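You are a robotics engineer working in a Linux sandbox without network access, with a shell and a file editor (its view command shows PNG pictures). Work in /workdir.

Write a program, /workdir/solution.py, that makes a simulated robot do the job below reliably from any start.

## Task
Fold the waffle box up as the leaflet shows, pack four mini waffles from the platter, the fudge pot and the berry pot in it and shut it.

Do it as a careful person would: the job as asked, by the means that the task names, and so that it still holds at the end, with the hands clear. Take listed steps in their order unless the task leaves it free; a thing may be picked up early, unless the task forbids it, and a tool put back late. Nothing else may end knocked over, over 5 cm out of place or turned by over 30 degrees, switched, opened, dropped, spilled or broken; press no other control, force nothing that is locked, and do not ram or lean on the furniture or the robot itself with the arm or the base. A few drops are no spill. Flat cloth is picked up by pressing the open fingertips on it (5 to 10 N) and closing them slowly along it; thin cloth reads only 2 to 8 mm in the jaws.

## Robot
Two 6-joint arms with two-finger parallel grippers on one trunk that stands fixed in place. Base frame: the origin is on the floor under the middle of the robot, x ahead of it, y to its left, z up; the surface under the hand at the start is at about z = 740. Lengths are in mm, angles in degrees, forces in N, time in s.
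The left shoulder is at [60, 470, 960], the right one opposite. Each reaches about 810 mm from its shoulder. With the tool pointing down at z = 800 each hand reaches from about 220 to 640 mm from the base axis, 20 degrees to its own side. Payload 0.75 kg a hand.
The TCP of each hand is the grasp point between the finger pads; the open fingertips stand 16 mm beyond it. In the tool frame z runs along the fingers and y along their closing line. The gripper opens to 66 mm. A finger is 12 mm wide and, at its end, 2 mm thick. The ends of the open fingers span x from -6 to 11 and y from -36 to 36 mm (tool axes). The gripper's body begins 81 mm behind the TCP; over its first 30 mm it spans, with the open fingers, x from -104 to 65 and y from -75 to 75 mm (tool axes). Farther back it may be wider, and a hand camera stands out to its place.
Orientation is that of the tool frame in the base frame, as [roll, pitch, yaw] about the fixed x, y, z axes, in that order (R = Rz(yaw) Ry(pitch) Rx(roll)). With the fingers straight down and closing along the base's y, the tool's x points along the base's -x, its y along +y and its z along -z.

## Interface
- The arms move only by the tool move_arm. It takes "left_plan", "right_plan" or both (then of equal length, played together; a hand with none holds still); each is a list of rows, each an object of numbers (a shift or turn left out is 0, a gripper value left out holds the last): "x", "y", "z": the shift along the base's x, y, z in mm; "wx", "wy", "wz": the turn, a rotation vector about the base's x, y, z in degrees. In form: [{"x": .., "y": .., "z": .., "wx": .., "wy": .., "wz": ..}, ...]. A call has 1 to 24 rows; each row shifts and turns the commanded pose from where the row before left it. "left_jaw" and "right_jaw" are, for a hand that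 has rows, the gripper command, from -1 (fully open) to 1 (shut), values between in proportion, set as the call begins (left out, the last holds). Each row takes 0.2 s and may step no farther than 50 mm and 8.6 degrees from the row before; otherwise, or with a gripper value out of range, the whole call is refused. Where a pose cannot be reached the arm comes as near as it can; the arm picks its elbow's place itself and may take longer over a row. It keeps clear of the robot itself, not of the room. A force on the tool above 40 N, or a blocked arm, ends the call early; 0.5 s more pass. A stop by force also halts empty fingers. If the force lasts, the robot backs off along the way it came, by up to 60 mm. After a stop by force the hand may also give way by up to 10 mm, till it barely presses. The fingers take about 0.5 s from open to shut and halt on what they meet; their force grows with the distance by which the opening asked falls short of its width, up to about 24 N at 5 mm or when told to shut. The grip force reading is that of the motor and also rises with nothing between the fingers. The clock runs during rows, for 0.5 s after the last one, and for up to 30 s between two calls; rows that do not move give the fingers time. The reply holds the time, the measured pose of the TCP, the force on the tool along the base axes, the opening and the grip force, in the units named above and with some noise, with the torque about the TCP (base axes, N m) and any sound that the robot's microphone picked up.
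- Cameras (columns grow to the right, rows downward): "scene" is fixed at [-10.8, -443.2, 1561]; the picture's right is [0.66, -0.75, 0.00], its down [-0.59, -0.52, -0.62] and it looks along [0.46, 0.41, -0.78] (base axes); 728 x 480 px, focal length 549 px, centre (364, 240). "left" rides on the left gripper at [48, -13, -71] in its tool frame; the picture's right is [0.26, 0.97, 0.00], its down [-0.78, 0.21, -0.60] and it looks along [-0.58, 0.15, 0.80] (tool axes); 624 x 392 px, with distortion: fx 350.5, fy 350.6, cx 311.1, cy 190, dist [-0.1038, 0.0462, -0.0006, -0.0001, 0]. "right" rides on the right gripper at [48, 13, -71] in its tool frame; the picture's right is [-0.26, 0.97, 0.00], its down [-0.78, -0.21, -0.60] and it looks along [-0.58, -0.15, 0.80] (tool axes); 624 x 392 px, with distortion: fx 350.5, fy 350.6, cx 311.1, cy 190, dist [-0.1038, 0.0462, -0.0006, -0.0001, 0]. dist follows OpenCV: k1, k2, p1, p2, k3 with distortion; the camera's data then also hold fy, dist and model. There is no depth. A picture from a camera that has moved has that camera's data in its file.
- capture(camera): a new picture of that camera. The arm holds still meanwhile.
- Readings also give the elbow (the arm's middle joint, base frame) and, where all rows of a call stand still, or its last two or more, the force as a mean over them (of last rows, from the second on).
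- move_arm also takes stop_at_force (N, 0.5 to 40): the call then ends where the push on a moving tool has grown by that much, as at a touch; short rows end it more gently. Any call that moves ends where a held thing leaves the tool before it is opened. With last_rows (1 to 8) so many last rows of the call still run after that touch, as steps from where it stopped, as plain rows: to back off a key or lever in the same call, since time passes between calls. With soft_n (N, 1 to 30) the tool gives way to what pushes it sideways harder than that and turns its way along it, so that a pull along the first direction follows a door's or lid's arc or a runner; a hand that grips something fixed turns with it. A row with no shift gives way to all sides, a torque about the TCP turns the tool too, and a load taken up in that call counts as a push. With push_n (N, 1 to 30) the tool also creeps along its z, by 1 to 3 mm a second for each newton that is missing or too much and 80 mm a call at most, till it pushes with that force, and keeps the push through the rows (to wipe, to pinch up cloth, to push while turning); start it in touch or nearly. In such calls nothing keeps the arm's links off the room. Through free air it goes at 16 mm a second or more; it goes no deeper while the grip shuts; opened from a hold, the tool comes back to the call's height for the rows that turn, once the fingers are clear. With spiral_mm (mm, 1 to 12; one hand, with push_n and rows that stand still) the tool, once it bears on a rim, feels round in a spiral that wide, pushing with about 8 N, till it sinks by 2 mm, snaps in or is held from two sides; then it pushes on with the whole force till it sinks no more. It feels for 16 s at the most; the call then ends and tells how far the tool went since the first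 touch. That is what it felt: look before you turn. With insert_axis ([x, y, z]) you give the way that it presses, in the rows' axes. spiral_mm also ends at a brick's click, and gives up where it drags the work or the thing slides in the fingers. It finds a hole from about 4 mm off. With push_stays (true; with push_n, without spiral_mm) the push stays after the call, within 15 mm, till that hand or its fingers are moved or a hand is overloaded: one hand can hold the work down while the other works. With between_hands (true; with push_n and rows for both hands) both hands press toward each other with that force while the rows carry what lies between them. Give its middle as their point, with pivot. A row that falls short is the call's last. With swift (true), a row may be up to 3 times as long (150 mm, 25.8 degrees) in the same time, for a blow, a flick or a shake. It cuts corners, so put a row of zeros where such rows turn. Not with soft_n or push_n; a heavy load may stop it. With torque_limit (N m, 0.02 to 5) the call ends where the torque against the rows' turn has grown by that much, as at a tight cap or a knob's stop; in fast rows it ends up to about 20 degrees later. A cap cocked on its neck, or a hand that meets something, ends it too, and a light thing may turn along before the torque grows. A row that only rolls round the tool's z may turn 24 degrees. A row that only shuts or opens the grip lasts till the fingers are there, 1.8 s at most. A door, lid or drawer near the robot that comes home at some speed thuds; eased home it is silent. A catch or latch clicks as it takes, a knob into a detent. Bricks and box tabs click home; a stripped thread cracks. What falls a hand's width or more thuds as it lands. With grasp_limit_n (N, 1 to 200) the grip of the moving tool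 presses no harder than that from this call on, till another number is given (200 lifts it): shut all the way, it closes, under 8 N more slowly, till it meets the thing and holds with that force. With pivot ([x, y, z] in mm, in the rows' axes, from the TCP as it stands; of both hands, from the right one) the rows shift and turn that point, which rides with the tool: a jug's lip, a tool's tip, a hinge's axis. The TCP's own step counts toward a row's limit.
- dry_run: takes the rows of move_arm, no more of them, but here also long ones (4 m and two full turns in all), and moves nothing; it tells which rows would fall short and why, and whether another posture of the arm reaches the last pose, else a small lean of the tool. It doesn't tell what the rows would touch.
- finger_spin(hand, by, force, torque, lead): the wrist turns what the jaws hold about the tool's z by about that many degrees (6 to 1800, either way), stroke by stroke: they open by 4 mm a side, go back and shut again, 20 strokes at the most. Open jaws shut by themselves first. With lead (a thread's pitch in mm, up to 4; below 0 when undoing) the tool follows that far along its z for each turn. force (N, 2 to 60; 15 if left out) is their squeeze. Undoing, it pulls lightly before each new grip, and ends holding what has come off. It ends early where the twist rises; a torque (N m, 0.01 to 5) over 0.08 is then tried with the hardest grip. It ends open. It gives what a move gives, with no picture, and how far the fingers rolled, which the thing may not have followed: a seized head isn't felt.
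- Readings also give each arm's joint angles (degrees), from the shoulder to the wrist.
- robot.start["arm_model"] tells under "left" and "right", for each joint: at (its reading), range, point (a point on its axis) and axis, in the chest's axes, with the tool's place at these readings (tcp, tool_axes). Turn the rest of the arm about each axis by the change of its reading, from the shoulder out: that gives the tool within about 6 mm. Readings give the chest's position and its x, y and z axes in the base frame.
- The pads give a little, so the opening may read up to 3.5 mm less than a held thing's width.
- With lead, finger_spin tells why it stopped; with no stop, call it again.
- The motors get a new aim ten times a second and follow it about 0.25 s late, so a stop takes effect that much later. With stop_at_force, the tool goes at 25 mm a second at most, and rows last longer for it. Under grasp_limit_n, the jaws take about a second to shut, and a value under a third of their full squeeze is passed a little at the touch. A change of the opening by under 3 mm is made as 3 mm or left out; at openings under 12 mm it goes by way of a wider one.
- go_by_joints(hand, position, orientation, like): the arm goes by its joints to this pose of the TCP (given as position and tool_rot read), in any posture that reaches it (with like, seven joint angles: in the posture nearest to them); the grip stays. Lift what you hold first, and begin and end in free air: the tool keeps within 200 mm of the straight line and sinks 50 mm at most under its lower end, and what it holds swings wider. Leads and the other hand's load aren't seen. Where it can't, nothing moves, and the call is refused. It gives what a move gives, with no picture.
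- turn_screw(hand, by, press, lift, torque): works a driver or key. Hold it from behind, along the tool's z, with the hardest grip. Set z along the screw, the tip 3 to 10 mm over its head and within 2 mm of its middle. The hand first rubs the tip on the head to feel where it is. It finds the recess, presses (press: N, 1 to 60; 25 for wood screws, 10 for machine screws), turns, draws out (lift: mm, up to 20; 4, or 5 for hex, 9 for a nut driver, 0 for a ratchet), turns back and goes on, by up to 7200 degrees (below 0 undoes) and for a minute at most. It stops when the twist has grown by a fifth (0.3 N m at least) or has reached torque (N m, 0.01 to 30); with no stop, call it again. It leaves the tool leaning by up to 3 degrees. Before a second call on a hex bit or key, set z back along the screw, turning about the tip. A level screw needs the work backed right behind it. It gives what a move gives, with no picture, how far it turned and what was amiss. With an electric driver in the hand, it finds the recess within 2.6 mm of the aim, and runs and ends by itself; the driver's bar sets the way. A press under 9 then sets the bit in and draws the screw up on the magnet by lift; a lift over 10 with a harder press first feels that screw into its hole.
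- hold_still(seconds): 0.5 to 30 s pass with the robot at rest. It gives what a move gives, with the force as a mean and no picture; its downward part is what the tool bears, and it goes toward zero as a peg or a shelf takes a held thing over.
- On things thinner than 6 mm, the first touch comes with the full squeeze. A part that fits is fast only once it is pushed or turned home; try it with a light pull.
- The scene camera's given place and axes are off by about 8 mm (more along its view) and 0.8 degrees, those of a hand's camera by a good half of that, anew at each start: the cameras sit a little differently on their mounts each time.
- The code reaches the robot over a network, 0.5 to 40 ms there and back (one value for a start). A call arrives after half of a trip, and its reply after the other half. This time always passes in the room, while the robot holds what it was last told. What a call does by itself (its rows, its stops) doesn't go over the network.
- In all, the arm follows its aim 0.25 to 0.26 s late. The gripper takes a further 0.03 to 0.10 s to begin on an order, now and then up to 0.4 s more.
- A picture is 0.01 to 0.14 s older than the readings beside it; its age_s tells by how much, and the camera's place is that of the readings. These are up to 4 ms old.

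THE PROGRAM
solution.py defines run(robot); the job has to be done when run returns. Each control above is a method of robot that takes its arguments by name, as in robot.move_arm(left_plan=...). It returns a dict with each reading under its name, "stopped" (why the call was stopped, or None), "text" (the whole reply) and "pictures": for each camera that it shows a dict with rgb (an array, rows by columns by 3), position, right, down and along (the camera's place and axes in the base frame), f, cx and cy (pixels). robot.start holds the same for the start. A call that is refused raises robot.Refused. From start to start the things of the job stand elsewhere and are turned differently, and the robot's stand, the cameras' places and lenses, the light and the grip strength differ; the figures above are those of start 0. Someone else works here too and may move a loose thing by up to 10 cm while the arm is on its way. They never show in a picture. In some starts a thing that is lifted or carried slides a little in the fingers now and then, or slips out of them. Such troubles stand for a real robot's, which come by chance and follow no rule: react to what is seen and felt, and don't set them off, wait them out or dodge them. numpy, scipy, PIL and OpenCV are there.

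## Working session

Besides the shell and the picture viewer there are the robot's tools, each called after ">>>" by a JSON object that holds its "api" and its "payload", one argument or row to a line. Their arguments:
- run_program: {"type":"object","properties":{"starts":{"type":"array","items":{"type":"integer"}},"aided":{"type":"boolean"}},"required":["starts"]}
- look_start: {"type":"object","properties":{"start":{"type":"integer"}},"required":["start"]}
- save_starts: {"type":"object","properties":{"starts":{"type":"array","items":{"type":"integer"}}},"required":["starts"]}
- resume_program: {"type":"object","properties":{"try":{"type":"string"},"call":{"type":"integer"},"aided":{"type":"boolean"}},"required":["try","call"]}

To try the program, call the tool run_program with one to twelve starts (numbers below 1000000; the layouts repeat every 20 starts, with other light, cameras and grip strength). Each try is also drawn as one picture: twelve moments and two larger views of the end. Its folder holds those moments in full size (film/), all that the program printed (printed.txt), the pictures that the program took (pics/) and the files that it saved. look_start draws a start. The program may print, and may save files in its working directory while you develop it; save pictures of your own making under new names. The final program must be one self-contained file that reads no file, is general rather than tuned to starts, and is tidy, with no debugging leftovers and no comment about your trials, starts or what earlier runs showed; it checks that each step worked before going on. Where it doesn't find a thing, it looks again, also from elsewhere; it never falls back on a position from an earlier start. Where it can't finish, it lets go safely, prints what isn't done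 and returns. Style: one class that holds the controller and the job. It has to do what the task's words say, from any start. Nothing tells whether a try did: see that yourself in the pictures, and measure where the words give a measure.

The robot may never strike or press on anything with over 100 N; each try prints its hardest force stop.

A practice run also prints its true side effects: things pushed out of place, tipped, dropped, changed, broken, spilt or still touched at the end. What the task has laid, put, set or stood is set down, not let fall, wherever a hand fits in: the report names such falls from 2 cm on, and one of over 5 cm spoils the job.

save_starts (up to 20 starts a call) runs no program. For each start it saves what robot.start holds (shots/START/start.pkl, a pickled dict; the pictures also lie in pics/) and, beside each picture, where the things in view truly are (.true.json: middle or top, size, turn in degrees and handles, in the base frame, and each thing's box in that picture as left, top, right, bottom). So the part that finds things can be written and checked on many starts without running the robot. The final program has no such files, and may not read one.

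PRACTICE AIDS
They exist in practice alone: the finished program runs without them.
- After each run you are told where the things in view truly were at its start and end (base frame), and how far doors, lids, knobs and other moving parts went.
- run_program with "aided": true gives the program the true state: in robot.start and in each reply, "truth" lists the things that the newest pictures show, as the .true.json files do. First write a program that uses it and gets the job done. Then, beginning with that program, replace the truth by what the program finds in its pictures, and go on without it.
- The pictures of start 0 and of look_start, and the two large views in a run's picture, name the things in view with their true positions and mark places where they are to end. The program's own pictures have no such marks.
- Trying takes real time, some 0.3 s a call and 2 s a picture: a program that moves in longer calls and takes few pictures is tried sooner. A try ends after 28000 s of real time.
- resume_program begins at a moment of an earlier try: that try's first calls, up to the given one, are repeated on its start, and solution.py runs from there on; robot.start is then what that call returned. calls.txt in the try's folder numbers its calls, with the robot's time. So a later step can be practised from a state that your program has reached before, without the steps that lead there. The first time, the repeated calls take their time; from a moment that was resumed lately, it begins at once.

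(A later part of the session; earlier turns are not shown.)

```bash
cd /workdir && cat src/d_poses.py src/e_ctl.py
```

```text
# ---------------------------------------------------------------------------------- poses

OPEN, SHUT = 66, 0
FULL_GRIP = 200
TIP = vec(1.5, 0, 16)             # the point between the ends of the fingers
BASE = vec(0, 0, 0)               # the base frame, raised to the table top, as x, y, yaw

# Where the box is put for each part of the work, so that the arms reach it: x, y, yaw.
FOR_SIDES, FOR_FRONT, FOR_BACK = vec(385, 75, 0), vec(358, 50, -8), vec(385, 50, -15)
FOR_FLAP, FOR_PACKING = vec(355, 55, 5), vec(370, -30, 3)

FRONT_SCANS = {"front wall": (0, 92), "wall top": (0, 95)}

PARKED = {LEFT: (vec(330, 400, 230), leaning(-15, 0), TIP),
          RIGHT: (vec(330, -400, 230), leaning(15, 0), TIP)}

# Views that calibrate a hand: y of the point looked at, azimuth, tilt, roll and distance.
VIEWS = {
    LEFT: [(120, 5, 45, -105, 320), (240, 50, 45, -150, 240), (240, -85, 15, -15, 280),
           (0, -10, 25, 90, 320), (0, -160, 30, -120, 280), (60, -70, 40, 150, 280),
           (240, 80, 10, 30, 280)],
    RIGHT: [(-120, 100, 20, -30, 320), (-120, 145, 35, 60, 320), (0, 40, 30, -90, 320),
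            (-120, -20, 40, 165, 280), (-120, -65, 30, -165, 240), (60, 10, 40, -105, 320),
            (60, 100, 40, 105, 320)]}

# The right hand's views of the goods: x, y and z of its fingertips, azimuth and tilt.
BOX_VIEWS = [(-45, 15, 170, 0, -14), (-30, -45, 230, 90, -14), (15, -75, 230, 120, -21)]
SURVEYS = [(315, -330, 230, 12, 0), (290, -230, 210, 0, 0), (290, -440, 210, 10, 0),
           (260, -330, 230, 10, -18), (430, -440, 200, 55, 0), (400, -160, 220, 15, 5),
           (400, -400, 180, -10, 5), (330, -330, 220, 95, 0)]


def placed(pose, frame):
    """A pose given in a frame on the table, in the base frame."""
    place, axes, tip = pose
    heading = turn(frame[2] * Z)
    return vec(frame[0], frame[1], TABLE) + heading @ place, heading @ axes, tip


def backed(pose, distance):
    place, axes, tip = pose
    return place - distance * axes[:, 2], axes, tip


def view_pose(hand, target, axes, distance):
    """The pose from which the hand's camera has `target` in the middle of its picture."""
    mirror = -1 if hand == LEFT else 1
    return target, axes, vec(48, 13 * mirror, -71) + distance * vec(-0.58, -0.15 * mirror, 0.8)


def pinch_pose(hinge, out, inside, height, tilt, gap):
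    """The jaws astride a panel that lies toward `out`, the inner fingertip `inside` its hinge."""
    axes = turn(tilt * np.cross(out, Z)) @ tool_axes(-Z, np.abs(out))
    return hinge - inside * out + height * Z, axes, TIP - out.sum() * gap / 2 * Y


def wall_pose(hinge, out, angle, radius):
    """The jaws on both faces of a wall that stands at `angle`, `radius` from its hinge."""
    axis = np.cross(out, Z)
    return (hinge + HALF_CARD * Z + radius * turn(angle * axis) @ out,
            turn((angle - 90) * axis) @ tool_axes(-Z, np.abs(out)), TIP)


def ear_pose(sx, sy, angle, height):
    """The jaws, from above, on both faces of an ear that is folded by `angle`."""
    along = vec(-sx * sin(angle), sy * cos(angle), 0)
    facing = sx if sy > 0 else 1
    return (vec(sx * SIDE_HINGE, sy * EAR_HINGE, height) + 40 * along,
            tool_axes(-Z, np.cross(-Z, facing * along)), TIP)


def ear_angle(sx, sy, camera, state):
    """An ear's fold, from the flutes along its top edge; None if they do not show."""
    angles, radii = np.arange(-30.0, 121), np.arange(8.0, 58)[:, None]
    along = np.stack([-sx * sin(angles), sy * cos(angles), 0 * angles], -1)[:, None]
    edge = radii * along + np.interp(radii, (39.3, 59.2), (48.9, 38.6)) * Z
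    edge = edge @ turn(sx * (state[FOLD[f"{SIDES[sx]} side"]] - 90) * Y)
    edge = (edge + vec(sx * SIDE_HINGE, sy * EAR_HINGE, HALF_CARD)) @ turn(-state[2] * Z)
    bright = sample(camera.tone, project(camera, edge + vec(*state[:2], TABLE)))[..., 2]
    ripple = np.abs(2 * bright[:, 4:-4] - bright[:, 8:] - bright[:, :-8]).clip(0, 0.5)
    ripple = np.convolve(np.nan_to_num(ripple).mean(1), np.ones(3) / 3, "same")
    return angles[ripple.argmax()] if ripple.max() > 0.2 else None


def heading(angle):
    """A direction in the box's middle plane: 0 points toward the lid's end, 90 up."""
    return vec(0, cos(angle), sin(angle))


def profile_pose(place, slope, finger=0, lean=0):
    """The jaws in the box's middle plane, coming from `heading(slope)`.

    `finger` moves the point that is put at `place` along the closing line, toward the finger
    that is nearer the lid when the hand points down."""
    closing = heading(slope - 90)
    return place, turn(-lean * closing) @ tool_axes(-heading(slope), closing), TIP + finger * Y


def tray_pose(height, tilt=0):
    """The jaws on the finished front wall, the tray tipped forward by `tilt`."""
    return profile_pose(vec(28, -98.2, 0) + turn(tilt * X) @ vec(0, 4.9, height), 90 + tilt)


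def back_hinge(tilt=0):
    return -98.2 * Y + turn(tilt * X) @ vec(0, 194.9, HALF_CARD)


def flap_pose(rise, fold, tilt=0, slope=None):
    """The jaws on the flap, folded by `fold`, when back wall and lid rise at `rise`."""
    place = back_hinge(tilt) + (WALL + LID) * heading(rise) + 22 * heading(rise + fold)
    return profile_pose(place, rise + fold if slope is None else slope, lean=15)


def wing_pose(sx, rise, fold):
    """The jaws on a wing, folded by `fold`, coming from the flap's end of the lid."""
    along = heading(rise)
    out = sx * cos(fold) * X + sin(fold) * heading(rise + 90)
    place = back_hinge() + sx * WING_HINGE * X + 198 * along + 30 * out
    return place, tool_axes(-cos(25) * along - sin(25) * out, np.cross(out, along)), TIP


def on_front_flap(wall, top, distance):
    """A point on the outer face of the inner wall, `distance` from the front wall's top."""
    return (vec(0, -END_HINGE, HALF_CARD) + WALL * heading(180 - wall)
            + distance * heading(180 - wall - top) + HALF_CARD * heading(270 - wall - top))


def on_back(rise, distance):
    """A point on the outside of the back wall and the lid, when both rise at `rise`."""
    return back_hinge() + distance * heading(rise) + HALF_CARD * heading(rise - 90)


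def on_flap(ajar, fold):
    """A point on the outside of the flap, folded by `fold`, when the lid is `ajar`."""
    along = 180 - ajar + fold
    return (back_hinge() + WALL * Z + LID * heading(180 - ajar) + 20 * heading(along)
            + HALF_CARD * heading(along - 90))


def holding_pose(kind, height, short=0):
    """The jaws on a thing that stands at `height`, or `short` of it; in the thing's frame."""
    return vec(-short, 0, height + kind.hold), leaning(0, 15), vec(3.5, 0, 16)


class WaffleBoxJob:
    """Drives the arms, follows the box by eye, and does the job step by step.

    Whatever goes wrong in a step is raised as RuntimeError; `attempt` then frees the hands,
    looks again and repeats the step from the state that the box is in.
    """

    def __init__(self, robot):
        self.robot, self.reply = robot, robot.start
        self.state = np.zeros(STATE_SIZE)
        self.folds = dict.fromkeys(CARD.names, 0.0)
        self.palettes, self.arms, self.sounds = {}, {}, []
        self.floor_held, self.tray_frame, self.laden, self.packed = False, None, False, 0

    # --------------------------------------------------------------------------- readings

    @property
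    def box(self):
        return self.state[BOX].copy()

    def error(self, hand):
        return self.state[ERRORS[hand]]

    def gap(self, hand):
        return self.reply[f"{hand}_finger_gap"]

    def read_joints(self, hand):
        return np.delete(self.reply[f"{hand}_joint angles"], 2)

    def read_pose(self, hand):
        tool = Rotation.from_euler("xyz", self.reply[f"{hand}_tool_rot"], degrees=True)
        return vec(*self.reply[f"{hand}_position"]), tool.as_matrix()

    def true_joints(self, hand):
        """The joints' true angles; the tool's pose is read more finely than they are."""
        coarse = self.read_joints(hand)
        fine = joints_for(hand, *self.read_pose(hand), coarse)
        return (fine if np.abs(fine - coarse).max() < 0.3 else coarse) + self.error(hand)[5:11]

    def aim(self, hand, tip=TIP):
        """The pose that the hand is aiming at, in the base frame."""
        arm = linkage(hand, self.arms[hand].aim, self.error(hand))
        return arm.tcp + arm.tool @ tip, arm.tool, tip

    def lag(self, hand):
        """From the fingertips to where they are meant to be, in the base frame."""
        arm = linkage(hand, self.true_joints(hand), self.error(hand))
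        return self.aim(hand)[0] - arm.tcp - arm.tool @ TIP

    # ------------------------------------------------------------------------ arm control

    def order_for(self, hand):
        """The pose to command so that the soft, sticky joints come to rest at the aim."""
        arm = self.arms[hand]
        weight = weight_torques(hand, arm.aim)
        ordered = linkage(hand, arm.strained - self.error(hand)[5:11] - SAG * weight + arm.bias
                          + arm.sense * (PLAY + PLAY_PER_LOAD * np.abs(weight)))
        return ordered.tcp, ordered.tool

    def restate(self, hand):
        """Give the present order as a pose: rows only tell changes, and a stop resets them."""
        arm = self.arms[hand]
        tcp, tool = arm.order
        try:
            self.reply = self.robot.go_by_joints(
                hand=hand, position=tcp.tolist(), like=np.insert(arm.aim, 2, 0).tolist(),
                orientation=Rotation.from_matrix(tool).as_euler("xyz", degrees=True).tolist())
        except self.robot.Refused:
            arm.order = self.read_pose(hand)

    def take_over(self, hand, joints):
        """Begin to control the arm afresh, at these joint angles."""
        self.arms[hand] = SimpleNamespace(aim=joints, strained=joints, sense=np.zeros(6),
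                                          bias=np.zeros(6), push=np.zeros(3), tip=TIP)
        self.arms[hand].order = self.order_for(hand)
        self.restate(hand)

    def orders_along(self, hand, path, push):
        """The poses to command along a path of joint angles while the push changes to `push`."""
        arm = self.arms[hand]
        orders = [arm.order]
        for joints, force in zip(path, steps(arm.push, push, len(path))):
            strained = joints + GIVE * push_torques(hand, joints, force, arm.tip)
            change = strained - arm.strained
            arm.sense = np.where(np.abs(change) > 0.01, np.sign(change), arm.sense)
            arm.bias = arm.bias * np.exp(-np.abs(change) / 3)
            arm.aim, arm.strained, arm.push = joints, strained, force
            (tcp, tool), (last_tcp, last_tool) = self.order_for(hand), arm.order
            shift, spin = tcp - last_tcp, turn_between(last_tool, tool)
            part = 1 / max(1, np.linalg.norm(shift) / 49, np.linalg.norm(spin) / 8.5)
            arm.order = last_tcp + part * shift, turn(part * spin) @ last_tool
            orders.append(arm.order)
        return orders

    def play(self, paths, gaps=None, pushes=None, grip=None):
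        """Run equally long joint paths; `pushes` are forces that the hands are to end with."""
        for hand, path in paths.items():
            if min(map(joint_margin, path)) < 1:
                raise RuntimeError(f"a pose is beyond the {hand} arm's joints")
        options = {f"{hand}_jaw": float(np.clip(1 - gap / 33, -1, 1))
                   for hand, gap in (gaps or {}).items() if gap is not None}
        if grip:
            options["grasp_limit_n"] = grip
        orders = {hand: self.orders_along(hand, path, (pushes or {}).get(hand, self.arms[hand].push))
                  for hand, path in paths.items()}
        done, count = 0, max(map(len, paths.values()))
        while done < count:
            for hand, poses in orders.items():
                part = poses[done:done + 25]
                options[f"{hand}_plan"] = [
                    dict(zip(("x", "y", "z", "wx", "wy", "wz"),
                             np.r_[b[0] - a[0], turn_between(a[1], b[1])].tolist()))
                    for a, b in zip(part, part[1:])]
            self.reply = self.robot.move_arm(**options)
            self.sounds += re.findall(r"\w+", self.reply.get("heard") or "")
            stop = self.reply["stopped"] or ""
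            if "left the tool" in stop:
                row = re.search(r"row (\d+)", stop)
                done = min(count, done + (int(row.group(1)) if row else 24))
                for hand in orders:
                    self.arms[hand].order = orders[hand][done]
                for hand in HANDS:
                    self.restate(hand)
                for hand in orders:
                    self.arms[hand].order = orders[hand][-1]
            elif stop or "out of reach" in self.reply["text"]:
                for hand, joints in [(hand, self.true_joints(hand)) for hand in HANDS]:
                    self.take_over(hand, joints)
                raise RuntimeError(stop or "a move fell short")
            else:
                done += 24

    def follow(self, ways, speed=25, spin=6, rows=1, **options):
        """Move the hands together, in straight lines, through poses in the base frame."""
        paths = {hand: [self.arms[hand].aim] for hand in ways}
        last = {hand: self.aim(hand) for hand in ways}
        for poses in zip(*ways.values()):
            legs, count = {}, rows
            for hand, (place, axes, tip) in zip(ways, poses):
                from_place, from_axes, from_tip = last[hand]
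                start = from_place + from_axes @ (tip - from_tip)
                legs[hand] = start, place - start, from_axes, turn_between(from_axes, axes), tip
                travel = np.linalg.norm(place - axes @ tip - start + from_axes @ tip)
                count = max(count, travel / speed, np.linalg.norm(legs[hand][3]) / spin)
                last[hand], self.arms[hand].tip = (place, axes, tip), tip
            for hand, (start, shift, from_axes, turning, tip) in legs.items():
                for part in steps(0, 1, int(np.ceil(count))):
                    tool = turn(part * turning) @ from_axes
                    paths[hand].append(joints_for(hand, start + part * shift - tool @ tip, tool,
                                                  paths[hand][-1], self.error(hand)))
        self.play({hand: path[1:] for hand, path in paths.items()}, **options)

    def move(self, hand, *poses, frame=None, gap=None, push=None, **options):
        """Move one hand through poses in the box's frame; with none, it stays where it is."""
        frame = self.box if frame is None else frame
        way = [placed(pose, frame) for pose in poses] or [self.aim(hand, self.arms[hand].tip)]
        pushes = {} if push is None else {hand: turn(frame[2] * Z) @ push}
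        self.follow({hand: way}, gaps={hand: gap}, pushes=pushes, **options)

    def joints_at(self, hand, pose, frame=None):
        place, axes, tip = placed(pose, self.box if frame is None else frame)
        return joints_for(hand, place - axes @ tip, axes, None, self.error(hand))

    def swing(self, hand, pose, frame=None, gap=None):
        """Go to a pose through free air, by the joints."""
        start, end = self.arms[hand].aim, self.joints_at(hand, pose, frame)
        fine = [linkage(hand, joints) for joints in np.linspace(start, end, 13)]
        count = 12 * max(max(np.linalg.norm(b.tcp - a.tcp) / 35,
                             np.linalg.norm(turn_between(a.tool, b.tool)) / 7.5)
                         for a, b in zip(fine, fine[1:]))
        self.arms[hand].tip = pose[2]
        self.play({hand: [*steps(start, end, int(count) + 1), end]}, {hand: gap}, {hand: 0 * Z})

    def settle(self, hand, tolerance=0.8, rounds=4):
        """Trim away what the friction leaves between the hand and its aim."""
        arm = self.arms[hand]
        for _ in range(rounds):
            if np.linalg.norm(self.lag(hand)) <= tolerance:
                break
            miss = arm.aim - self.true_joints(hand)
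            matters, onward = np.abs(miss) * LEVER > 0.3, np.sign(miss) == arm.sense
            arm.bias = np.where(matters, np.where(onward, arm.bias + miss, arm.bias / 2), arm.bias)
            arm.sense = np.where(matters, np.sign(miss), arm.sense)
            self.play({hand: [arm.aim]})

    def shift(self, hand, distance, **options):
        """Move the hand by a distance in the base frame."""
        place, axes, tip = self.aim(hand)
        self.follow({hand: [(place + distance, axes, tip)]}, **options)

    def wait(self, seconds):
        self.reply = self.robot.hold_still(seconds=seconds)

    def park(self, hand):
        self.swing(hand, PARKED[hand], BASE, OPEN)

    # ---------------------------------------------------------------------------- looking

    def picture(self, name):
        raw = self.robot.capture(camera=name)["pictures"][name]
        axes = Rotation.from_matrix(np.column_stack([raw["right"], raw["down"], raw["along"]]))
        picture = SimpleNamespace(
            name=name, eye=vec(*raw["position"]), axes=axes.as_matrix(), tone=tones(raw["rgb"]),
            focal=vec(raw["f"], raw.get("fy", raw["f"])), centre=vec(raw["cx"], raw["cy"]),
            distortion=raw.get("dist", np.zeros(5)))
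        if name != SCENE:
            picture.joints = self.read_joints(name)
            hide_fingers(picture, self.gap(name))
        colours = palette(picture, picture.tone) or self.palettes.get(name)
        if colours is None:
            raise RuntimeError(f"the {name} camera does not see the table")
        table, warmth = self.palettes[name] = colours
        picture.tone = ((picture.tone - table) / vec(warmth, warmth, 1)).astype(np.float32)
        return picture

    def fit_box(self, pictures, start, scans):
        """Fit the box near `start`; `scans` names the folds in doubt and their ranges."""
        spread = np.zeros(STATE_SIZE)
        spread[BOX], spread[FOLDS], spread[FOLD["floor"]] = (20, 20, 6), 1.5, 0
        state = fit_outline(pictures, start, start, spread, (20, 14, 9, 6, 4), scans)
        expected = start.copy()
        for name, (low, high) in scans.items():
            trials = np.tile(state, (int((high - low) / 3) + 1, 1))
            trials[:, FOLD[name]] = angles = np.linspace(low, high, len(trials))
            scores = [np.subtract(*agreement(pictures, trial)) for trial in trials]
            state = trials[np.argmax(scores - 0.05 * np.abs(angles - self.folds[name]))]
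            expected[FOLD[name]], spread[FOLD[name]] = state[FOLD[name]], 6
        state = fit_outline(pictures, state, expected, spread, (5, 4, 3, 2))
        return state, *agreement(pictures, state)

    def look(self, *hands, scans=None):
        """Find the box anew with the scene camera and the cameras of these hands."""
        pictures, scans = [self.picture(name) for name in (SCENE, *hands)], scans or {}
        start = self.state.copy()
        start[FOLDS] = list(self.folds.values())
        fit = self.fit_box(pictures, start, scans)
        if fit[1] < 60 or fit[2] > 0.15 * fit[1]:
            start = search_table(pictures[0], start, start[2] + np.arange(-40, 41, 5))
            fit = max(fit, self.fit_box(pictures, start, scans), key=lambda f: f[1] - f[2])
        state, confirmed, denied = fit
        if confirmed < 30 or denied > 0.4 * confirmed:
            raise RuntimeError("the box is not seen as it should be")
        self.state = state
        self.folds.update({name: state[FOLD[name]] for name in scans})
        return aimed(pictures[-1], state)

    def calibrate(self):
        """Find the flat blank, and from many views of it the errors of arms and cameras."""
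        spread = np.zeros(STATE_SIZE)
        spread[BOX], spread[ERRORS[SCENE]] = (30, 30, 10), (8, 8, 12, 0.8, 0.8, 0.8)
        pictures = [self.picture(SCENE)]
        self.state[BOX] = 450, 50, 0
        start = search_table(pictures[0], self.state, np.arange(-90, 91, 5))
        self.state = fit_outline(pictures, start, start, spread, (15, 10, 6, 4))
        for hand in HANDS:
            spread[ERRORS[hand]] = [3] * 3 + [0.6] * 2 + [1, 0.6, 0.6, 3, 2, 3] + [4] * 3 + [0.5] * 3
            for y, azimuth, tilt, roll, distance in VIEWS[hand]:
                pose = view_pose(hand, y * Y, leaning(azimuth - self.box[2], tilt, roll), distance)
                if self.reaches(hand, pose):
                    self.swing(hand, pose, gap=OPEN)
                    pictures.append(self.picture(hand))
            self.park(hand)
        expected = np.zeros(STATE_SIZE)
        expected[BOX] = self.box
        state = fit_outline(pictures, self.state, expected, spread, (40, 30, 22, 15, 10, 6, 4, 3, 2, 2))
        counts = [agreement([picture], state) for picture in pictures]
        if len(pictures) < 11 or any(denied > 10 + 0.6 * confirmed for confirmed, denied in counts):
            raise RuntimeError("the views of the blank do not agree")
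        self.state = state

    def reaches(self, hand, *poses, frame=None, margin=3):
        try:
            return all(joint_margin(self.joints_at(hand, pose, frame)) > margin for pose in poses)
        except RuntimeError:
            return False

    def approach(self, hand, pose, gap, scans=None):
        """Hover at a pose and look; follow the box if it turns out to lie elsewhere."""
        for _ in range(3):
            before = self.box
            self.swing(hand, pose, gap=gap)
            camera = self.look(hand, scans=scans)
            if self.is_at(before, 20, 8):
                return camera
        raise RuntimeError("the box does not stay in its place")

    def is_at(self, frame, distance, angle):
        off = self.box - frame
        return np.hypot(*off[:2]) <= distance and abs(off[2]) <= angle
```

```bash
cd /workdir && cat src/f_fold.py
```

```text
    # -------------------------------------------------------------------- moving the box

    def drag_blank(self, goal, slack=1):
        """Slide the open blank over the table under the fingertips of both hands."""
        grips = {LEFT: (vec(-30, 190, 0), -45, 10), RIGHT: (vec(-30, -110, 0), 50, 25)}

        def poses(frame, height):
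            return {hand: [placed((place + height * Z, leaning(azimuth - frame[2], tilt),
                                   vec(7, 0, 16)), frame)]
                    for hand, (place, azimuth, tilt) in grips.items()}

        for _ in range(4):
            if self.is_at(goal, 10 * slack, 3 * slack):
                return
            for hand, (place, azimuth, tilt) in grips.items():
                self.swing(hand, (place + 80 * Z, leaning(azimuth - self.box[2], tilt), TIP), gap=SHUT)
            self.look()
            start, end = self.box, self.box + 1.1 * (goal - self.box)
            self.follow(poses(start, 12))
            self.follow(poses(start, 4), speed=4)
            self.follow(poses(start, 4), pushes=dict.fromkeys(HANDS, -10 * Z), rows=3)
            pulls = {hand: 4.5 * unit(poses(end, 4)[hand][0][0] - poses(start, 4)[hand][0][0]) - 10 * Z
                     for hand in HANDS}
            self.follow(poses(start, 4), pushes=pulls, rows=2)
            way = [poses(frame, 4) for frame in steps(start, end, 4)]
            self.follow({hand: [step[hand][0] for step in way] for hand in HANDS}, speed=10)
            self.follow(poses(end, 4), pushes=dict.fromkeys(HANDS, 0 * Z), rows=2)
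            self.follow(poses(end, 80), gaps=dict.fromkeys(HANDS, OPEN))
            self.state[BOX] = goal
            self.park(RIGHT)
            self.look(LEFT)
        raise RuntimeError("the blank does not come to its place")

    def carry(self, hand, pose, start, goal):
        """Slide the box over the table by a wall that the hand holds."""
        self.follow({hand: [placed(pose, frame) for frame in steps(start, goal, 5)]},
                    speed=12, spin=3, pushes={hand: 0 * Z})
        self.state[BOX] += goal - start

    def clamp(self, hand, thickness=2):
        """Shut the jaws on card and make sure that it is between them."""
        self.move(hand, gap=SHUT, grip=FULL_GRIP, rows=5)
        self.check_hold(hand, thickness)

    def check_hold(self, hand, thickness=2):
        if not 0.5 * thickness < self.gap(hand) < thickness + 3:
            raise RuntimeError(f"the {hand} hand does not hold the card")

    def hold_floor(self):
        """Press the box's floor onto the table with the left hand's open fingers."""
        def pose(height):
            return vec(0, 58, height), leaning(-90, 37, 180), vec(-6, 0, 16)

        if self.floor_held:
            return
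        if self.folds["front wall"] < 10:
            self.drag_blank(FOR_FRONT, 2)
        self.approach(LEFT, pose(68), OPEN)
        self.move(LEFT, pose(11))
        self.move(LEFT, pose(3), speed=4)
        self.move(LEFT, push=-20 * Z, rows=4)
        self.floor_held = True

    def lift_off(self, hand, height=70):
        self.move(hand, push=0 * Z, rows=2)
        self.shift(hand, height * Z)

    def hold_tray(self):
        """Take the finished front wall in the right hand."""
        self.approach(RIGHT, tray_pose(95), 40, self.lid_scans())
        self.tray_frame = self.box
        self.move(RIGHT, tray_pose(25))
        self.settle(RIGHT)
        self.clamp(RIGHT, 8.4)

    def bring_tray(self, goal, slack=1):
        """Slide the tray to a place by its front wall and press it onto the table there."""
        if self.tray_frame is None:
            self.hold_tray()
        for _ in range(2):
            if not self.is_at(goal, 8 * slack, 4 * slack):
                self.move(RIGHT, push=0 * Z, rows=2)
                start, self.tray_frame = self.tray_frame, self.tray_frame + goal - self.box
                self.carry(RIGHT, tray_pose(25.5), start, self.tray_frame)
                self.look(LEFT, scans=self.lid_scans())
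        self.move(RIGHT, tray_pose(25), frame=self.tray_frame, push=-11 * Z, rows=4)

    def lid_scans(self):
        return {"back wall": (0, 92)} if self.folds["back wall"] > 0 else {}

    def leave_tray_at(self, goal):
        if self.tray_frame is not None or not self.is_at(goal, 25, 10):
            self.bring_tray(goal)
            self.move(RIGHT, push=0 * Z, rows=2)
            self.move(RIGHT, gap=32, rows=3)
            self.move(RIGHT, tray_pose(100), frame=self.tray_frame)
            self.tray_frame = None

    # --------------------------------------------------------------------------- folding

    def crease(self, hand, panel, hinge, out, length, angle):
        """Pinch a flat panel, which is too thin to be taken hold of, till it stands at `angle`."""
        for count in range(6):
            if self.folds[panel] < angle:
                self.pinch_up(hand, panel, hinge, out, length, count == 0 and self.folds[panel] < 6)
        if self.folds[panel] < angle - 4:
            raise RuntimeError(f"the {panel} does not lift off the table")

    def pinch_up(self, hand, panel, hinge, out, length, flat):
        """Press one fingertip down inside a hinge and lift the panel's edge with the other."""
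        level, tilt = -2.6, 25 if flat else 37
        inside = 8.5 if flat or length > WALL else 6
        landing = min(inside, 60 - length)

        def pose(height, angle, gap, inside=inside):
            return pinch_pose(hinge, out, inside, height, angle, gap)

        self.move(hand, pose(9, level, OPEN, landing), gap=OPEN)
        self.settle(hand)
        self.move(hand, pose(4.5, level, OPEN, landing), pose(3, level, OPEN), speed=3)
        self.move(hand, push=-18 * Z, rows=4)
        span = inside + length * cos(self.folds[panel])
        self.move(hand, pose(3, level, span), gap=span - 8, grip=10 if flat else 14, rows=5)
        span = self.gap(hand)
        self.move(hand, *[pose(3, angle, span) for angle in steps(level, tilt, 8)], spin=2.5,
                  push=(-16 if flat else -12) * Z)
        if not flat:
            self.wait(8)
        span = min(OPEN, self.gap(hand) + 5)
        self.move(hand, pose(3, tilt - 4, span), pose(3, tilt - 8, span), pose(4, tilt - 8, span),
                  gap=span, grip=FULL_GRIP, push=0 * Z, spin=4)
        self.move(hand, *[pose(7, angle, OPEN) for angle in np.linspace(tilt - 8, 0, 4)],
                  pose(45, 0, OPEN), gap=OPEN, spin=5)
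        self.folds[panel] += 10
        self.look(hand, scans={panel: (0, 60)})

    def take_side(self, hinge, out, angle, bite):
        """Close the upright jaws on the last `bite` mm of a leaning side, which sets it upright.

        The edge sticks to the outer pad, so the hand has to rise with it. Returns how far
        from the hinge the fingertips end."""
        def pose(span, gap):
            slope, radius = atan(bite, span), WALL - np.hypot(bite, span)
            return pinch_pose(hinge, out, 2 * sin(slope) - radius * cos(slope),
                              3 + radius * sin(slope), 0, gap)

        span = bite * cos(angle) / sin(angle)
        wide = min(OPEN, span + 30)
        astride = pose(span, wide if span > 20 else span + 3)
        self.move(LEFT, backed(astride, 45), gap=wide)
        self.move(LEFT, backed(astride, 5))
        self.settle(LEFT)
        self.move(LEFT, astride, speed=3)
        self.move(LEFT, pose(span, span + 3), gap=max(13, span + 5), rows=3)
        self.move(LEFT, gap=SHUT, grip=18, rows=4)
        self.move(LEFT, *[pose(span, span + 3) for span in steps(span, 0, 6)], rows=3)
        self.move(LEFT, wall_pose(hinge, out, 90, WALL - bite + 1), rows=3)
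        self.clamp(LEFT)
        return WALL - bite + 1

    def bend_side(self, sx, hinge):
        """Bend a side so far in that it springs back to upright.

        A low side needs a deep bite, and then the gripper's body limits the bend."""
        panel, out = f"{SIDES[sx]} side", sx * X
        angle = self.folds[panel]
        bite, limit = (min(WALL * sin(angle), 27), 135) if angle < 65 else (19, 145)
        radius = self.take_side(hinge, out, angle, bite)

        def pose(fold):
            return wall_pose(hinge, out, fold, radius)

        self.carry(LEFT, pose(90), self.box, FOR_FRONT if sx > 0 else FOR_SIDES)
        self.move(LEFT, *map(pose, steps(90, limit, 7)), push=-5 * Z, spin=4)
        self.check_hold(LEFT)
        self.wait(30 if limit > 140 else 12)
        self.move(LEFT, *map(pose, steps(limit, 88, 7)), push=0 * Z, spin=5)
        self.move(LEFT, gap=30, rows=3)
        self.move(LEFT, backed(pose(88), 65), gap=44)
        self.folds[panel] = 0.595 * limit
        if limit > 140:
            self.folds.update({f"{SIDES[sx]} {end} ear": -7 for end in ENDS.values()})
        self.look(LEFT, scans={panel: (20, 100)})

    def fold_side(self, sx):
        panel, hinge = f"{SIDES[sx]} side", vec(sx * SIDE_HINGE, 70, 0)
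        if self.folds[panel] < 45:
            self.drag_blank(FOR_SIDES, 1 if sx < 0 else 3)
        self.approach(LEFT, pinch_pose(hinge, sx * X, 6, 75, 0, OPEN), OPEN, {panel: (0, 95)})
        self.crease(LEFT, panel, hinge, sx * X, WALL, 27)
        for _ in range(3):
            if 23 <= self.folds[panel] < 84:
                self.bend_side(sx, hinge)
        if self.folds[panel] < 80:
            raise RuntimeError(f"the {panel} does not stand")

    def fold_ear(self, sx, sy):
        """Take an ear from above and turn it so far in that it springs back to square."""
        panel, hand = f"{SIDES[sx]} {ENDS[sy]} ear", LEFT if sy > 0 else RIGHT

        def pose(angle, height=33):
            return ear_pose(sx, sy, angle, height)

        def measure(expected):
            camera = self.approach(hand, pose(max(-6, expected), 100), 44)
            seen = ear_angle(sx, sy, camera, self.state)
            self.folds[panel] = expected if seen is None else max(-6, seen)
            return self.folds[panel]

        if hand == RIGHT:
            self.hold_floor()
        else:
            self.bring_tray(FOR_FRONT, 3)
        start = measure(self.folds[panel])
        self.move(hand, pose(start, 70), pose(start))
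        self.settle(hand)
        self.folds[panel] = (start + 45) % 120
        self.clamp(hand)
        self.move(hand, *map(pose, steps(start, 147, 12)))
        self.check_hold(hand)
        self.folds[panel] = 87
        self.wait(30)
        self.move(hand, *map(pose, steps(147, 88, 4)), spin=7)
        self.move(hand, gap=22, rows=3)
        self.move(hand, pose(88, 100))
        if measure(87) < 78:
            raise RuntimeError(f"the {panel} springs back too far")

    def raise_front(self):
        """Crease the top of the front wall, then lift the wall by the card beyond that crease."""
        hinge = -147.6 * Y

        def lifting(wall, top, tilt):
            return profile_pose(on_front_flap(wall, top, 32), 90 + tilt, -33)

        self.hold_floor()
        self.approach(RIGHT, pinch_pose(hinge, -Y, 6, 75, 0, OPEN), OPEN, {"wall top": (0, 60)})
        self.crease(RIGHT, "wall top", hinge, -Y, WALL_TOP + INNER_WALL, 20)
        self.move(RIGHT, *[profile_pose(vec(0, y, z), 90 + tilt, -33)
                           for y, z, tilt in ((-200, 60, 15), (-213, 45, 35), (-210, 14, 45))])
        self.move(RIGHT, profile_pose(vec(0, -185, 9), 135, -33), speed=8)
        for wall, top, tilt in ((0, 42, 45), (20, 44, 45), (45, 44, 45), (70, 44, 42),
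                                (89, 44, 35), (90, 65, 30), (90, 85, 22), (90, 100, 15)):
            self.move(RIGHT, lifting(wall, top, tilt), speed=6,
                      push=(1.5 if wall < 80 else 3.5) * heading(90 - wall - top))
        self.wait(15)
        self.move(RIGHT, *[lifting(wall, top, 30) for wall, top in ((85, 85), (75, 70), (60, 60), (45, 55))],
                  push=0 * Z, speed=8)
        self.move(RIGHT, profile_pose(vec(0, -75, 116), 115, 33), profile_pose(vec(0, -145, 116), 115, 33))
        self.folds.update({"front wall": 52, "wall top": 56, "inner wall": 5})
        self.look(RIGHT, scans=FRONT_SCANS)
        if self.folds["front wall"] < 35:
            raise RuntimeError("the front wall does not stay up")

    def roll_inner_wall(self):
        """Roll the inner wall over the ears, squeeze it home and click its tabs into the floor."""
        def inner(place, tilt, gap):
            return profile_pose(place, 90 + tilt, gap / 2)

        def outer(y, z, gap):
            return profile_pose(vec(0, y, z), 90, -gap / 2)

        self.hold_floor()
        self.swing(RIGHT, inner(vec(0, -145, 116), 25, OPEN), gap=OPEN)
        self.move(RIGHT, inner(vec(0, -140, 82), 25, OPEN))
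        for wall, top in ((60, 55), (88, 65), (90, 92)):
            self.move(RIGHT, inner(on_front_flap(wall, top, 45), 25, OPEN), speed=6,
                      push=(1.5 if wall < 80 else 3) * heading(90 - wall - top))
        gap = 51
        self.move(RIGHT, inner(vec(0, -51, 52), 10, gap), gap=gap, rows=4, spin=4)
        for dip in (12, 24, 36, 46, 55, 63, 69):
            place = vec(0, -89.9, 52.4) + (40 + dip / 30) * heading(-dip) + HALF_CARD * heading(90 - dip)
            self.move(RIGHT, inner(place, max(0, 10 - dip / 3), place[1] + 98.5), gap=gap,
                      push=-5 * Z, rows=3, spin=4)
            self.settle(RIGHT, 2, 1)
            gap = place[1] + 98.5
        self.move(RIGHT, outer(-98.5, 10, gap), gap=gap, rows=3)
        self.settle(RIGHT, 1.5, 2)
        self.move(RIGHT, outer(-98.2, 10, 10), gap=SHUT, grip=FULL_GRIP, push=0 * Z, rows=3)
        self.move(RIGHT, rows=20)
        for grip in (12, 8, 5, 3, 2):
            self.move(RIGHT, gap=SHUT, grip=grip, rows=8)
        self.move(RIGHT, outer(-98.2, 8, 10), push=-8 * Z, rows=5)
        self.move(RIGHT, gap=33, rows=10)
        self.move(RIGHT, outer(-108, 20, 33), outer(-108, 80, 33), push=0 * Z, grip=FULL_GRIP)

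        def on_top(height):
            return vec(0, -92, height), leaning(90, 0), vec(3.5, 0, 16)

        self.move(RIGHT, on_top(75), on_top(62), gap=OPEN)
        self.settle(RIGHT)
        self.move(RIGHT, on_top(57), speed=3)
        self.move(RIGHT, on_top(55), push=-15 * Z, rows=5)
        self.lift_off(RIGHT, 45)
        if "click" not in self.sounds:
            raise RuntimeError("the tabs did not click")
        self.folds.update({"front wall": 90, "wall top": 86, "inner wall": 94})
        for which in SIDES.values():
            self.folds.update({f"{which} side": 90, f"{which} front ear": 90})
        self.lift_off(LEFT, 90)
        self.floor_held = False

    def raise_back_wall(self):
        """Tip the tray so that the flap comes off the table, and raise wall and lid by it."""
        self.swing(LEFT, profile_pose(vec(0, 380, 200), 60), gap=OPEN)
        self.bring_tray(FOR_BACK)
        self.swing(LEFT, backed(flap_pose(11.5, 0, 14, 20), 80), gap=OPEN)
        self.move(RIGHT, push=0 * Z, rows=2)
        self.move(RIGHT, tray_pose(25, 15), frame=self.tray_frame, spin=2.5)
        self.move(LEFT, flap_pose(11.5, 0, 14, 20))
        self.settle(LEFT)
        self.clamp(LEFT)
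        tilts = (10, 5, 0)
        self.follow({LEFT: [placed(flap_pose(rise, 0, tilt), self.box) for rise, tilt in zip((20, 28, 36), tilts)],
                     RIGHT: [placed(tray_pose(25, tilt), self.tray_frame) for tilt in tilts]}, spin=3)
        self.move(RIGHT, push=-10 * Z, rows=4)
        self.move(LEFT, *[flap_pose(rise, 0) for rise in steps(36, 97, 8)], spin=5)
        self.check_hold(LEFT)
        self.wait(30)
        self.move(LEFT, *[flap_pose(rise, 0) for rise in steps(97, 40, 6)], spin=5)
        self.move(LEFT, gap=OPEN, rows=3)
        self.move(LEFT, backed(flap_pose(38, 0), 80))
        self.folds["back wall"] = 35
        self.look(LEFT, scans={"back wall": (0, 70), "lid": (-15, 15)})
        if self.lid_rise() < 22:
            raise RuntimeError("the back wall does not stay up")

    def lid_rise(self):
        """The slope of the line from the back hinge to the wings' middle."""
        wall = self.folds["back wall"]
        end = WALL * heading(wall) + 147 * heading(wall + self.folds["lid"])
        return atan(end[2], end[1])

    def fold_wing(self, sx):
        """Take a wing in the air and roll it so far in that it springs back to square."""
        panel = f"{SIDES[sx]} wing"
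        self.bring_tray(FOR_FLAP if sx > 0 else FOR_BACK)
        self.approach(LEFT, backed(wing_pose(sx, self.lid_rise(), 0), 85), OPEN,
                      {"back wall": (10, 70), panel: (-20, 100)})
        rise, start = self.lid_rise(), self.folds[panel]
        held = min(rise, 33) if sx > 0 else rise
        self.move(LEFT, backed(wing_pose(sx, rise, start), 70), wing_pose(sx, rise, start))
        self.settle(LEFT)
        self.clamp(LEFT)
        for low, high in ((start, 90), (90, 130), (130, 156)):
            self.move(LEFT, *[wing_pose(sx, held, fold) for fold in steps(low, high, 6)])
        self.check_hold(LEFT)
        self.wait(30)
        self.move(LEFT, *[wing_pose(sx, held, fold) for fold in steps(156, 92, 6)])
        self.move(LEFT, wing_pose(sx, rise, 92), gap=25, rows=3)
        self.move(LEFT, backed(wing_pose(sx, rise, 92), 80))
        self.folds[panel] = 89
        self.swing(LEFT, profile_pose(vec(0, 380, 260), 50), gap=OPEN)
        self.look(LEFT, scans={"back wall": (10, 70), panel: (0, 100), "flap": (-30, 30)})
        if self.folds[panel] < 83:
            raise RuntimeError(f"the {panel} springs back too far")

    def fold_flap(self):
        self.bring_tray(FOR_FLAP)
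        rise, start = self.lid_rise(), self.folds["flap"]
        self.swing(LEFT, backed(flap_pose(rise, start), 70), gap=OPEN)
        self.move(LEFT, flap_pose(rise, start))
        self.settle(LEFT)
        self.clamp(LEFT)
        self.move(LEFT, *[flap_pose(45, fold) for fold in np.linspace(0, 105, 11)], spin=5)
        self.check_hold(LEFT)
        self.wait(15)
        self.move(LEFT, *[flap_pose(45, fold) for fold in steps(105, 62, 5)])
        self.move(LEFT, flap_pose(42, 62), gap=25, rows=3)
        self.move(LEFT, backed(flap_pose(42, 62), 80))
        self.folds["flap"] = 61
        self.look(LEFT, scans={"back wall": (10, 70), "flap": (0, 90)})
        self.park(LEFT)
        if self.folds["flap"] < 45:
            raise RuntimeError("the flap springs back too far")
```

```bash
cd /workdir && cat src/g_pack.py src/h_run.py src/z_main.py
```

```text
    # --------------------------------------------------------------------------- packing

    def in_box_frame(self, points):
        return (points[..., :2] - self.box[:2]) @ turn(self.box[2] * Z)[:2, :2]

    def from_walls(self, points):
        """How far points lie outside the tray's walls; inside them it is below zero."""
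        return np.abs(self.in_box_frame(points)).max(-1) - SIDE_HINGE

    def goods_from(self, camera, inside):
        def wanted(grid):
            return self.from_walls(grid) < -10 if inside else self.from_walls(grid) > 20

        return [thing for kind in GOODS for thing in find_things(kind, camera, inside, wanted)]

    def look_in_box(self, expected):
        """The goods in the box; if they are not as many as expected, from other places too."""
        sights = []
        for x, y, z, azimuth, tilt in BOX_VIEWS:
            pose = vec(x, y, z), leaning(azimuth, tilt), TIP
            sights.append(self.goods_from(self.approach(RIGHT, pose, OPEN, self.lid_scans()), True))
            if len(sights[-1]) == expected:
                return sights[-1]
        return sorted(sights, key=len)[1]

    def seek(self, kind):
        """Look from one place after another till a thing of this kind shows outside the box."""
        for x, y, z, azimuth, tilt in SURVEYS:
            self.swing(RIGHT, (vec(x, y, z), leaning(azimuth, tilt), TIP), BASE, OPEN)
            things = self.goods_from(aimed(self.picture(RIGHT), self.state), False)
            if any(thing.kind is kind for thing in things):
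                return things
        raise RuntimeError(f"no {kind.name} is to be seen")

    def free_place(self, kind, things):
        """The place nearest to a slot where a thing, and the fingers on it, fit between others."""
        places = table_grid((-54, 55), (-34, 39), 2)[..., :2].reshape(-1, 2)
        room = np.full(len(places), 3.0)
        for thing in things:
            skew = wrap(thing.frame[2] - self.box[2], 90) if thing.kind is WAFFLE else 0
            half = thing.kind.width / 2 * (cos(skew) + abs(sin(skew)))
            between = np.abs(places - self.in_box_frame(thing.frame)) - half
            for extent in (kind.width / 2, vec(10, kind.width / 2 + 9)):
                room = np.minimum(room, (between - extent).max(1))
        cost = np.min([np.linalg.norm(places - slot, axis=1) + index
                       for index, slot in enumerate(kind.slots)], 0) - 3 * room
        best = np.where(room > -1, cost, np.inf).argmin()
        if room[best] <= -1:
            raise RuntimeError(f"the box has no room left for a {kind.name}")
        return vec(*places[best], 0)

    def best_grasp(self, kind, things):
        """The thing, and the azimuth to take it from, that leave the fingers the most room."""
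        def room(thing, azimuth):
            frame = vec(*thing.frame[:2], azimuth)
            if not self.reaches(RIGHT, *[holding_pose(kind, z) for z in (0, 80)], frame=frame):
                return -np.inf
            fingers = frame + np.outer((-38, 38), vec(-sin(azimuth), cos(azimuth), 0))
            rooms = [apart(finger, other.frame) - 0.55 * other.kind.width
                     for finger in fingers for other in things if other is not thing]
            rooms += [*self.from_walls(fingers) - 15, 14]
            return min(rooms) - 0.03 * abs(azimuth - 10) - 0.004 * frame[0]

        def azimuths(thing):
            return wrap(thing.frame[2], 90) + vec(-90, 0, 90) if kind is WAFFLE else range(-50, 101, 15)

        choice = [thing for thing in things if thing.kind is kind]
        if kind is POT:
            choice = [min(choice, key=lambda pot: pot.redness)]  # the fudge before the berries
        return max(((thing, azimuth) for thing in choice for azimuth in azimuths(thing)),
                   key=lambda grasp: room(*grasp))

    def holds(self, kind):
        return kind.width - 13 < self.gap(RIGHT) < kind.width + 6

    def pick_up(self, thing, azimuth):
        """Look at a thing from close by and lift it; False if it has gone or is not held."""
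        kind, frame = thing.kind, vec(*thing.frame[:2], azimuth)
        self.swing(RIGHT, holding_pose(kind, 130, 35), frame, OPEN)
        self.move(RIGHT, holding_pose(kind, 67, 35), frame=frame)
        camera = aimed(self.picture(RIGHT), self.state)
        if not stands_on_platter(thing, camera):
            thing.height = ON_TABLE
        seen = fit_thing(kind.outside, frame, thing.height, camera, likeness(kind.outside, camera))
        if seen and apart(seen.frame, frame) < 15:
            frame[:2] = seen.frame[:2]
            frame[2] += wrap(seen.frame[2] - azimuth, 90) if kind is WAFFLE else 0
            self.move(RIGHT, holding_pose(kind, thing.height + 30), frame=frame)
            self.settle(RIGHT)
            self.move(RIGHT, holding_pose(kind, thing.height), frame=frame, speed=10)
            self.settle(RIGHT)
            self.move(RIGHT, gap=SHUT, grip=4, rows=7)
            self.laden = self.holds(kind)
            if not self.laden:
                self.move(RIGHT, gap=OPEN, rows=4)
        self.move(RIGHT, holding_pose(kind, 64), frame=frame, speed=15)
        self.laden = self.holds(kind)
        return self.laden

    def put_down(self, kind, place):
        """Carry a thing to a place in the box and set it down there."""
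        for _ in range(3):
            before = self.box
            frame = before + turn(before[2] * Z) @ place
            self.move(RIGHT, holding_pose(kind, 64), frame=frame, speed=20)
            self.look(scans=self.lid_scans())
            if self.is_at(before, 5, 3):
                break
        for height, speed in ((34, 15), (6, 10), (1.5, 3)):
            if self.holds(kind):
                self.move(RIGHT, holding_pose(kind, IN_BOX + height), frame=frame, speed=speed)
                self.settle(RIGHT, 1.2, 2)
        self.move(RIGHT, gap=kind.width + 7, rows=4)
        self.laden = False
        self.move(RIGHT, holding_pose(kind, 90), frame=frame, speed=15)

    def pack(self):
        self.leave_tray_at(FOR_PACKING)
        for _ in range(14):
            packed = self.look_in_box(self.packed)
            self.packed = len(packed)
            lacking = [kind for kind in GOODS
                       if sum(thing.kind is kind for thing in packed) < len(kind.slots)]
            if not lacking:
                return
            kind = lacking[0]
            place = self.free_place(kind, packed)
            if self.pick_up(*self.best_grasp(kind, self.seek(kind))):
                self.put_down(kind, place)
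                self.packed += 1
        raise RuntimeError("the goods are not all in the box")

    # -------------------------------------------------------------------------- shutting

    def tip_lid_over(self):
        """Raise the back wall against a finger at the front; then the left hand's jaws, astride
        the wall's top, bend the lid forward till its wings are inside the sides."""
        self.approach(RIGHT, profile_pose(vec(0, -150, 130), 125), OPEN, self.lid_scans())
        self.move(RIGHT, profile_pose(vec(0, -122, 25), 140), gap=SHUT, grip=FULL_GRIP)
        self.move(RIGHT, profile_pose(vec(0, -100.5, 25), 140), speed=5)
        self.settle(RIGHT)
        rise = self.lid_rise()
        self.swing(LEFT, profile_pose(vec(0, 380, 230), 50, -33), gap=OPEN)
        self.move(LEFT, profile_pose(vec(0, 350, 105), 15, -33),
                  profile_pose(on_back(min(rise - 5, 45), 200), 15, -33))
        self.move(LEFT, *[profile_pose(on_back(rise, distance), slope, -33) for rise, distance, slope
                          in ((47, 175, 20), (55, 160, 22), (75, 130, 28), (90, 105, 28))], speed=15)
        self.move(LEFT, profile_pose(vec(0, 114, 38), 28, 33), speed=6)
        self.move(LEFT, profile_pose(vec(0, 98.2, 35), 28, 33), speed=5)
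        self.move(LEFT, profile_pose(vec(0, 98.2, 35), 50, 33), spin=2.7)
        self.settle(LEFT)
        self.move(RIGHT, profile_pose(vec(0, -140, 30), 140), profile_pose(vec(0, -170, 130), 125))
        self.move(RIGHT, gap=OPEN, rows=3)
        self.folds.update({"back wall": 89, "lid": 64})
        self.look(RIGHT, scans={"lid": (20, 85), "flap": (30, 100)})
        if self.folds["lid"] < 54:
            raise RuntimeError("the wings do not go inside the sides")

    def tuck_flap_in(self):
        """Bend the flap under with one finger while the other lowers the lid, then press it."""
        def pose(ajar, fold):
            return profile_pose(on_flap(ajar, fold), 135 - ajar, -20)

        ajar = max(24, 89 - self.folds["lid"])
        self.move(RIGHT, backed(pose(ajar + 1, 70), 25), gap=40)
        self.settle(RIGHT)
        self.move(RIGHT, pose(ajar, 75), *map(pose, (22, 20, 14, 9), (92, 108, 108, 108)), speed=4)
        self.move(RIGHT, *[profile_pose(vec(0, -53, z), slope, 20)
                           for z, slope in ((81, 115), (76, 100), (70, 90))], spin=4)

    def press_lid(self):
        self.move(RIGHT, profile_pose(vec(0, -53, 70), 90, 20), gap=40)
        self.move(RIGHT, profile_pose(vec(0, -53, 54), 90, 20), speed=3)
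        self.move(RIGHT, push=-5 * Z, rows=3)
        self.wait(30)
        short = -self.lag(RIGHT)[2]
        self.lift_off(RIGHT, 60)
        if short > 4:
            raise RuntimeError("something keeps the lid from going down")

    def shut(self):
        if self.folds["back wall"] + self.folds["lid"] < 168:
            self.leave_tray_at(FOR_PACKING)
            self.tip_lid_over()
            self.tuck_flap_in()
            self.folds.update({"back wall": 88, "lid": 92, "flap": 88})
            self.press_lid()
            self.move(LEFT, profile_pose(vec(0, 115, 45), 50, 33), speed=4)
            self.move(LEFT, profile_pose(vec(0, 190, 130), 50, 33))
        else:
            self.approach(RIGHT, profile_pose(vec(0, -53, 130), 90, 20), 40)
            self.press_lid()
        self.move(RIGHT, profile_pose(vec(0, -190, 130), 115), gap=OPEN)
        self.look(*HANDS, scans={"lid": (40, 96)})
        if self.folds["back wall"] + self.folds["lid"] < 176:
            raise RuntimeError("the lid does not stay down")
    # --------------------------------------------------------------------------- the job

    def set_load_down(self):
        while self.laden and self.lag(RIGHT)[2] > -3 and self.aim(RIGHT)[0][2] > TABLE + 12:
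            self.shift(RIGHT, -3 * Z)

    def let_go(self):
        """Free the hands, the one that holds the box last, and take them out of the way."""
        moves = [lambda hand: self.move(hand, push=0 * Z, rows=2),
                 lambda hand: self.move(hand, gap=min(OPEN, max(25, self.gap(hand) + 14)), rows=4),
                 lambda hand: self.shift(hand, -70 * self.aim(hand)[1][:, 2], speed=10),
                 lambda hand: self.shift(hand, max(0, TABLE + 200 - self.aim(hand)[0][2]) * Z),
                 self.park]
        with suppress(RuntimeError):
            self.set_load_down()
        for hand in (RIGHT, LEFT) if self.tray_frame is None else (LEFT, RIGHT):
            for move in moves:
                with suppress(RuntimeError):
                    move(hand)
        self.floor_held, self.tray_frame, self.laden = False, None, False

    def plan(self):
        """The leaflet's steps: what each is called, what does it, and the folds that it moves."""
        lid = {"back wall": (0, 92), "lid": (-15, 96)}
        plan = [("find the blank", self.calibrate, None)]
        for sx, which in SIDES.items():
            plan.append((f"fold the {which} side up", partial(self.fold_side, sx),
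                         {f"{which} side": (0, 100)}))
        for sx in (1, -1):
            plan.append((f"fold the {SIDES[sx]} front ear in", partial(self.fold_ear, sx, -1), {}))
        plan += [("raise the front wall", self.raise_front, FRONT_SCANS),
                 ("roll the inner wall over", self.roll_inner_wall,
                  {**FRONT_SCANS, "inner wall": (-10, 130)})]
        for sx, which in SIDES.items():
            plan.append((f"fold the {which} back ear in", partial(self.fold_ear, sx, 1), {}))
        plan.append(("raise the back wall", self.raise_back_wall, lid))
        for sx, which in SIDES.items():
            plan.append((f"fold the {which} wing in", partial(self.fold_wing, sx),
                         {**lid, f"{which} wing": (-20, 100)}))
        return plan + [("fold the flap in", self.fold_flap, {**lid, "flap": (-30, 90)}),
                       ("pack the waffles and the pots", self.pack, lid),
                       ("shut the box", self.shut, lid)]

    def attempt(self, name, step, scans):
        for count in range(TRIES):
            try:
                if count and scans is not None:
                    self.look(scans=scans)
                step()
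                return True
            except RuntimeError as trouble:
                print(f"While trying to {name}: {trouble}.")
                self.let_go()
        return False

    def begin(self):
        for hand in HANDS:
            self.take_over(hand, self.joints_at(hand, PARKED[hand], BASE))

    def run(self):
        self.begin()
        plan = self.plan()
        while plan and self.attempt(*plan[0]):
            plan.pop(0)
        if plan:
            print("Not done: " + "; ".join(name for name, _, _ in plan) + ".")
        else:
            for hand in HANDS:
                self.park(hand)
            print("The box is folded, packed and shut.")


def run(robot):
    WaffleBoxJob(robot).run()
```

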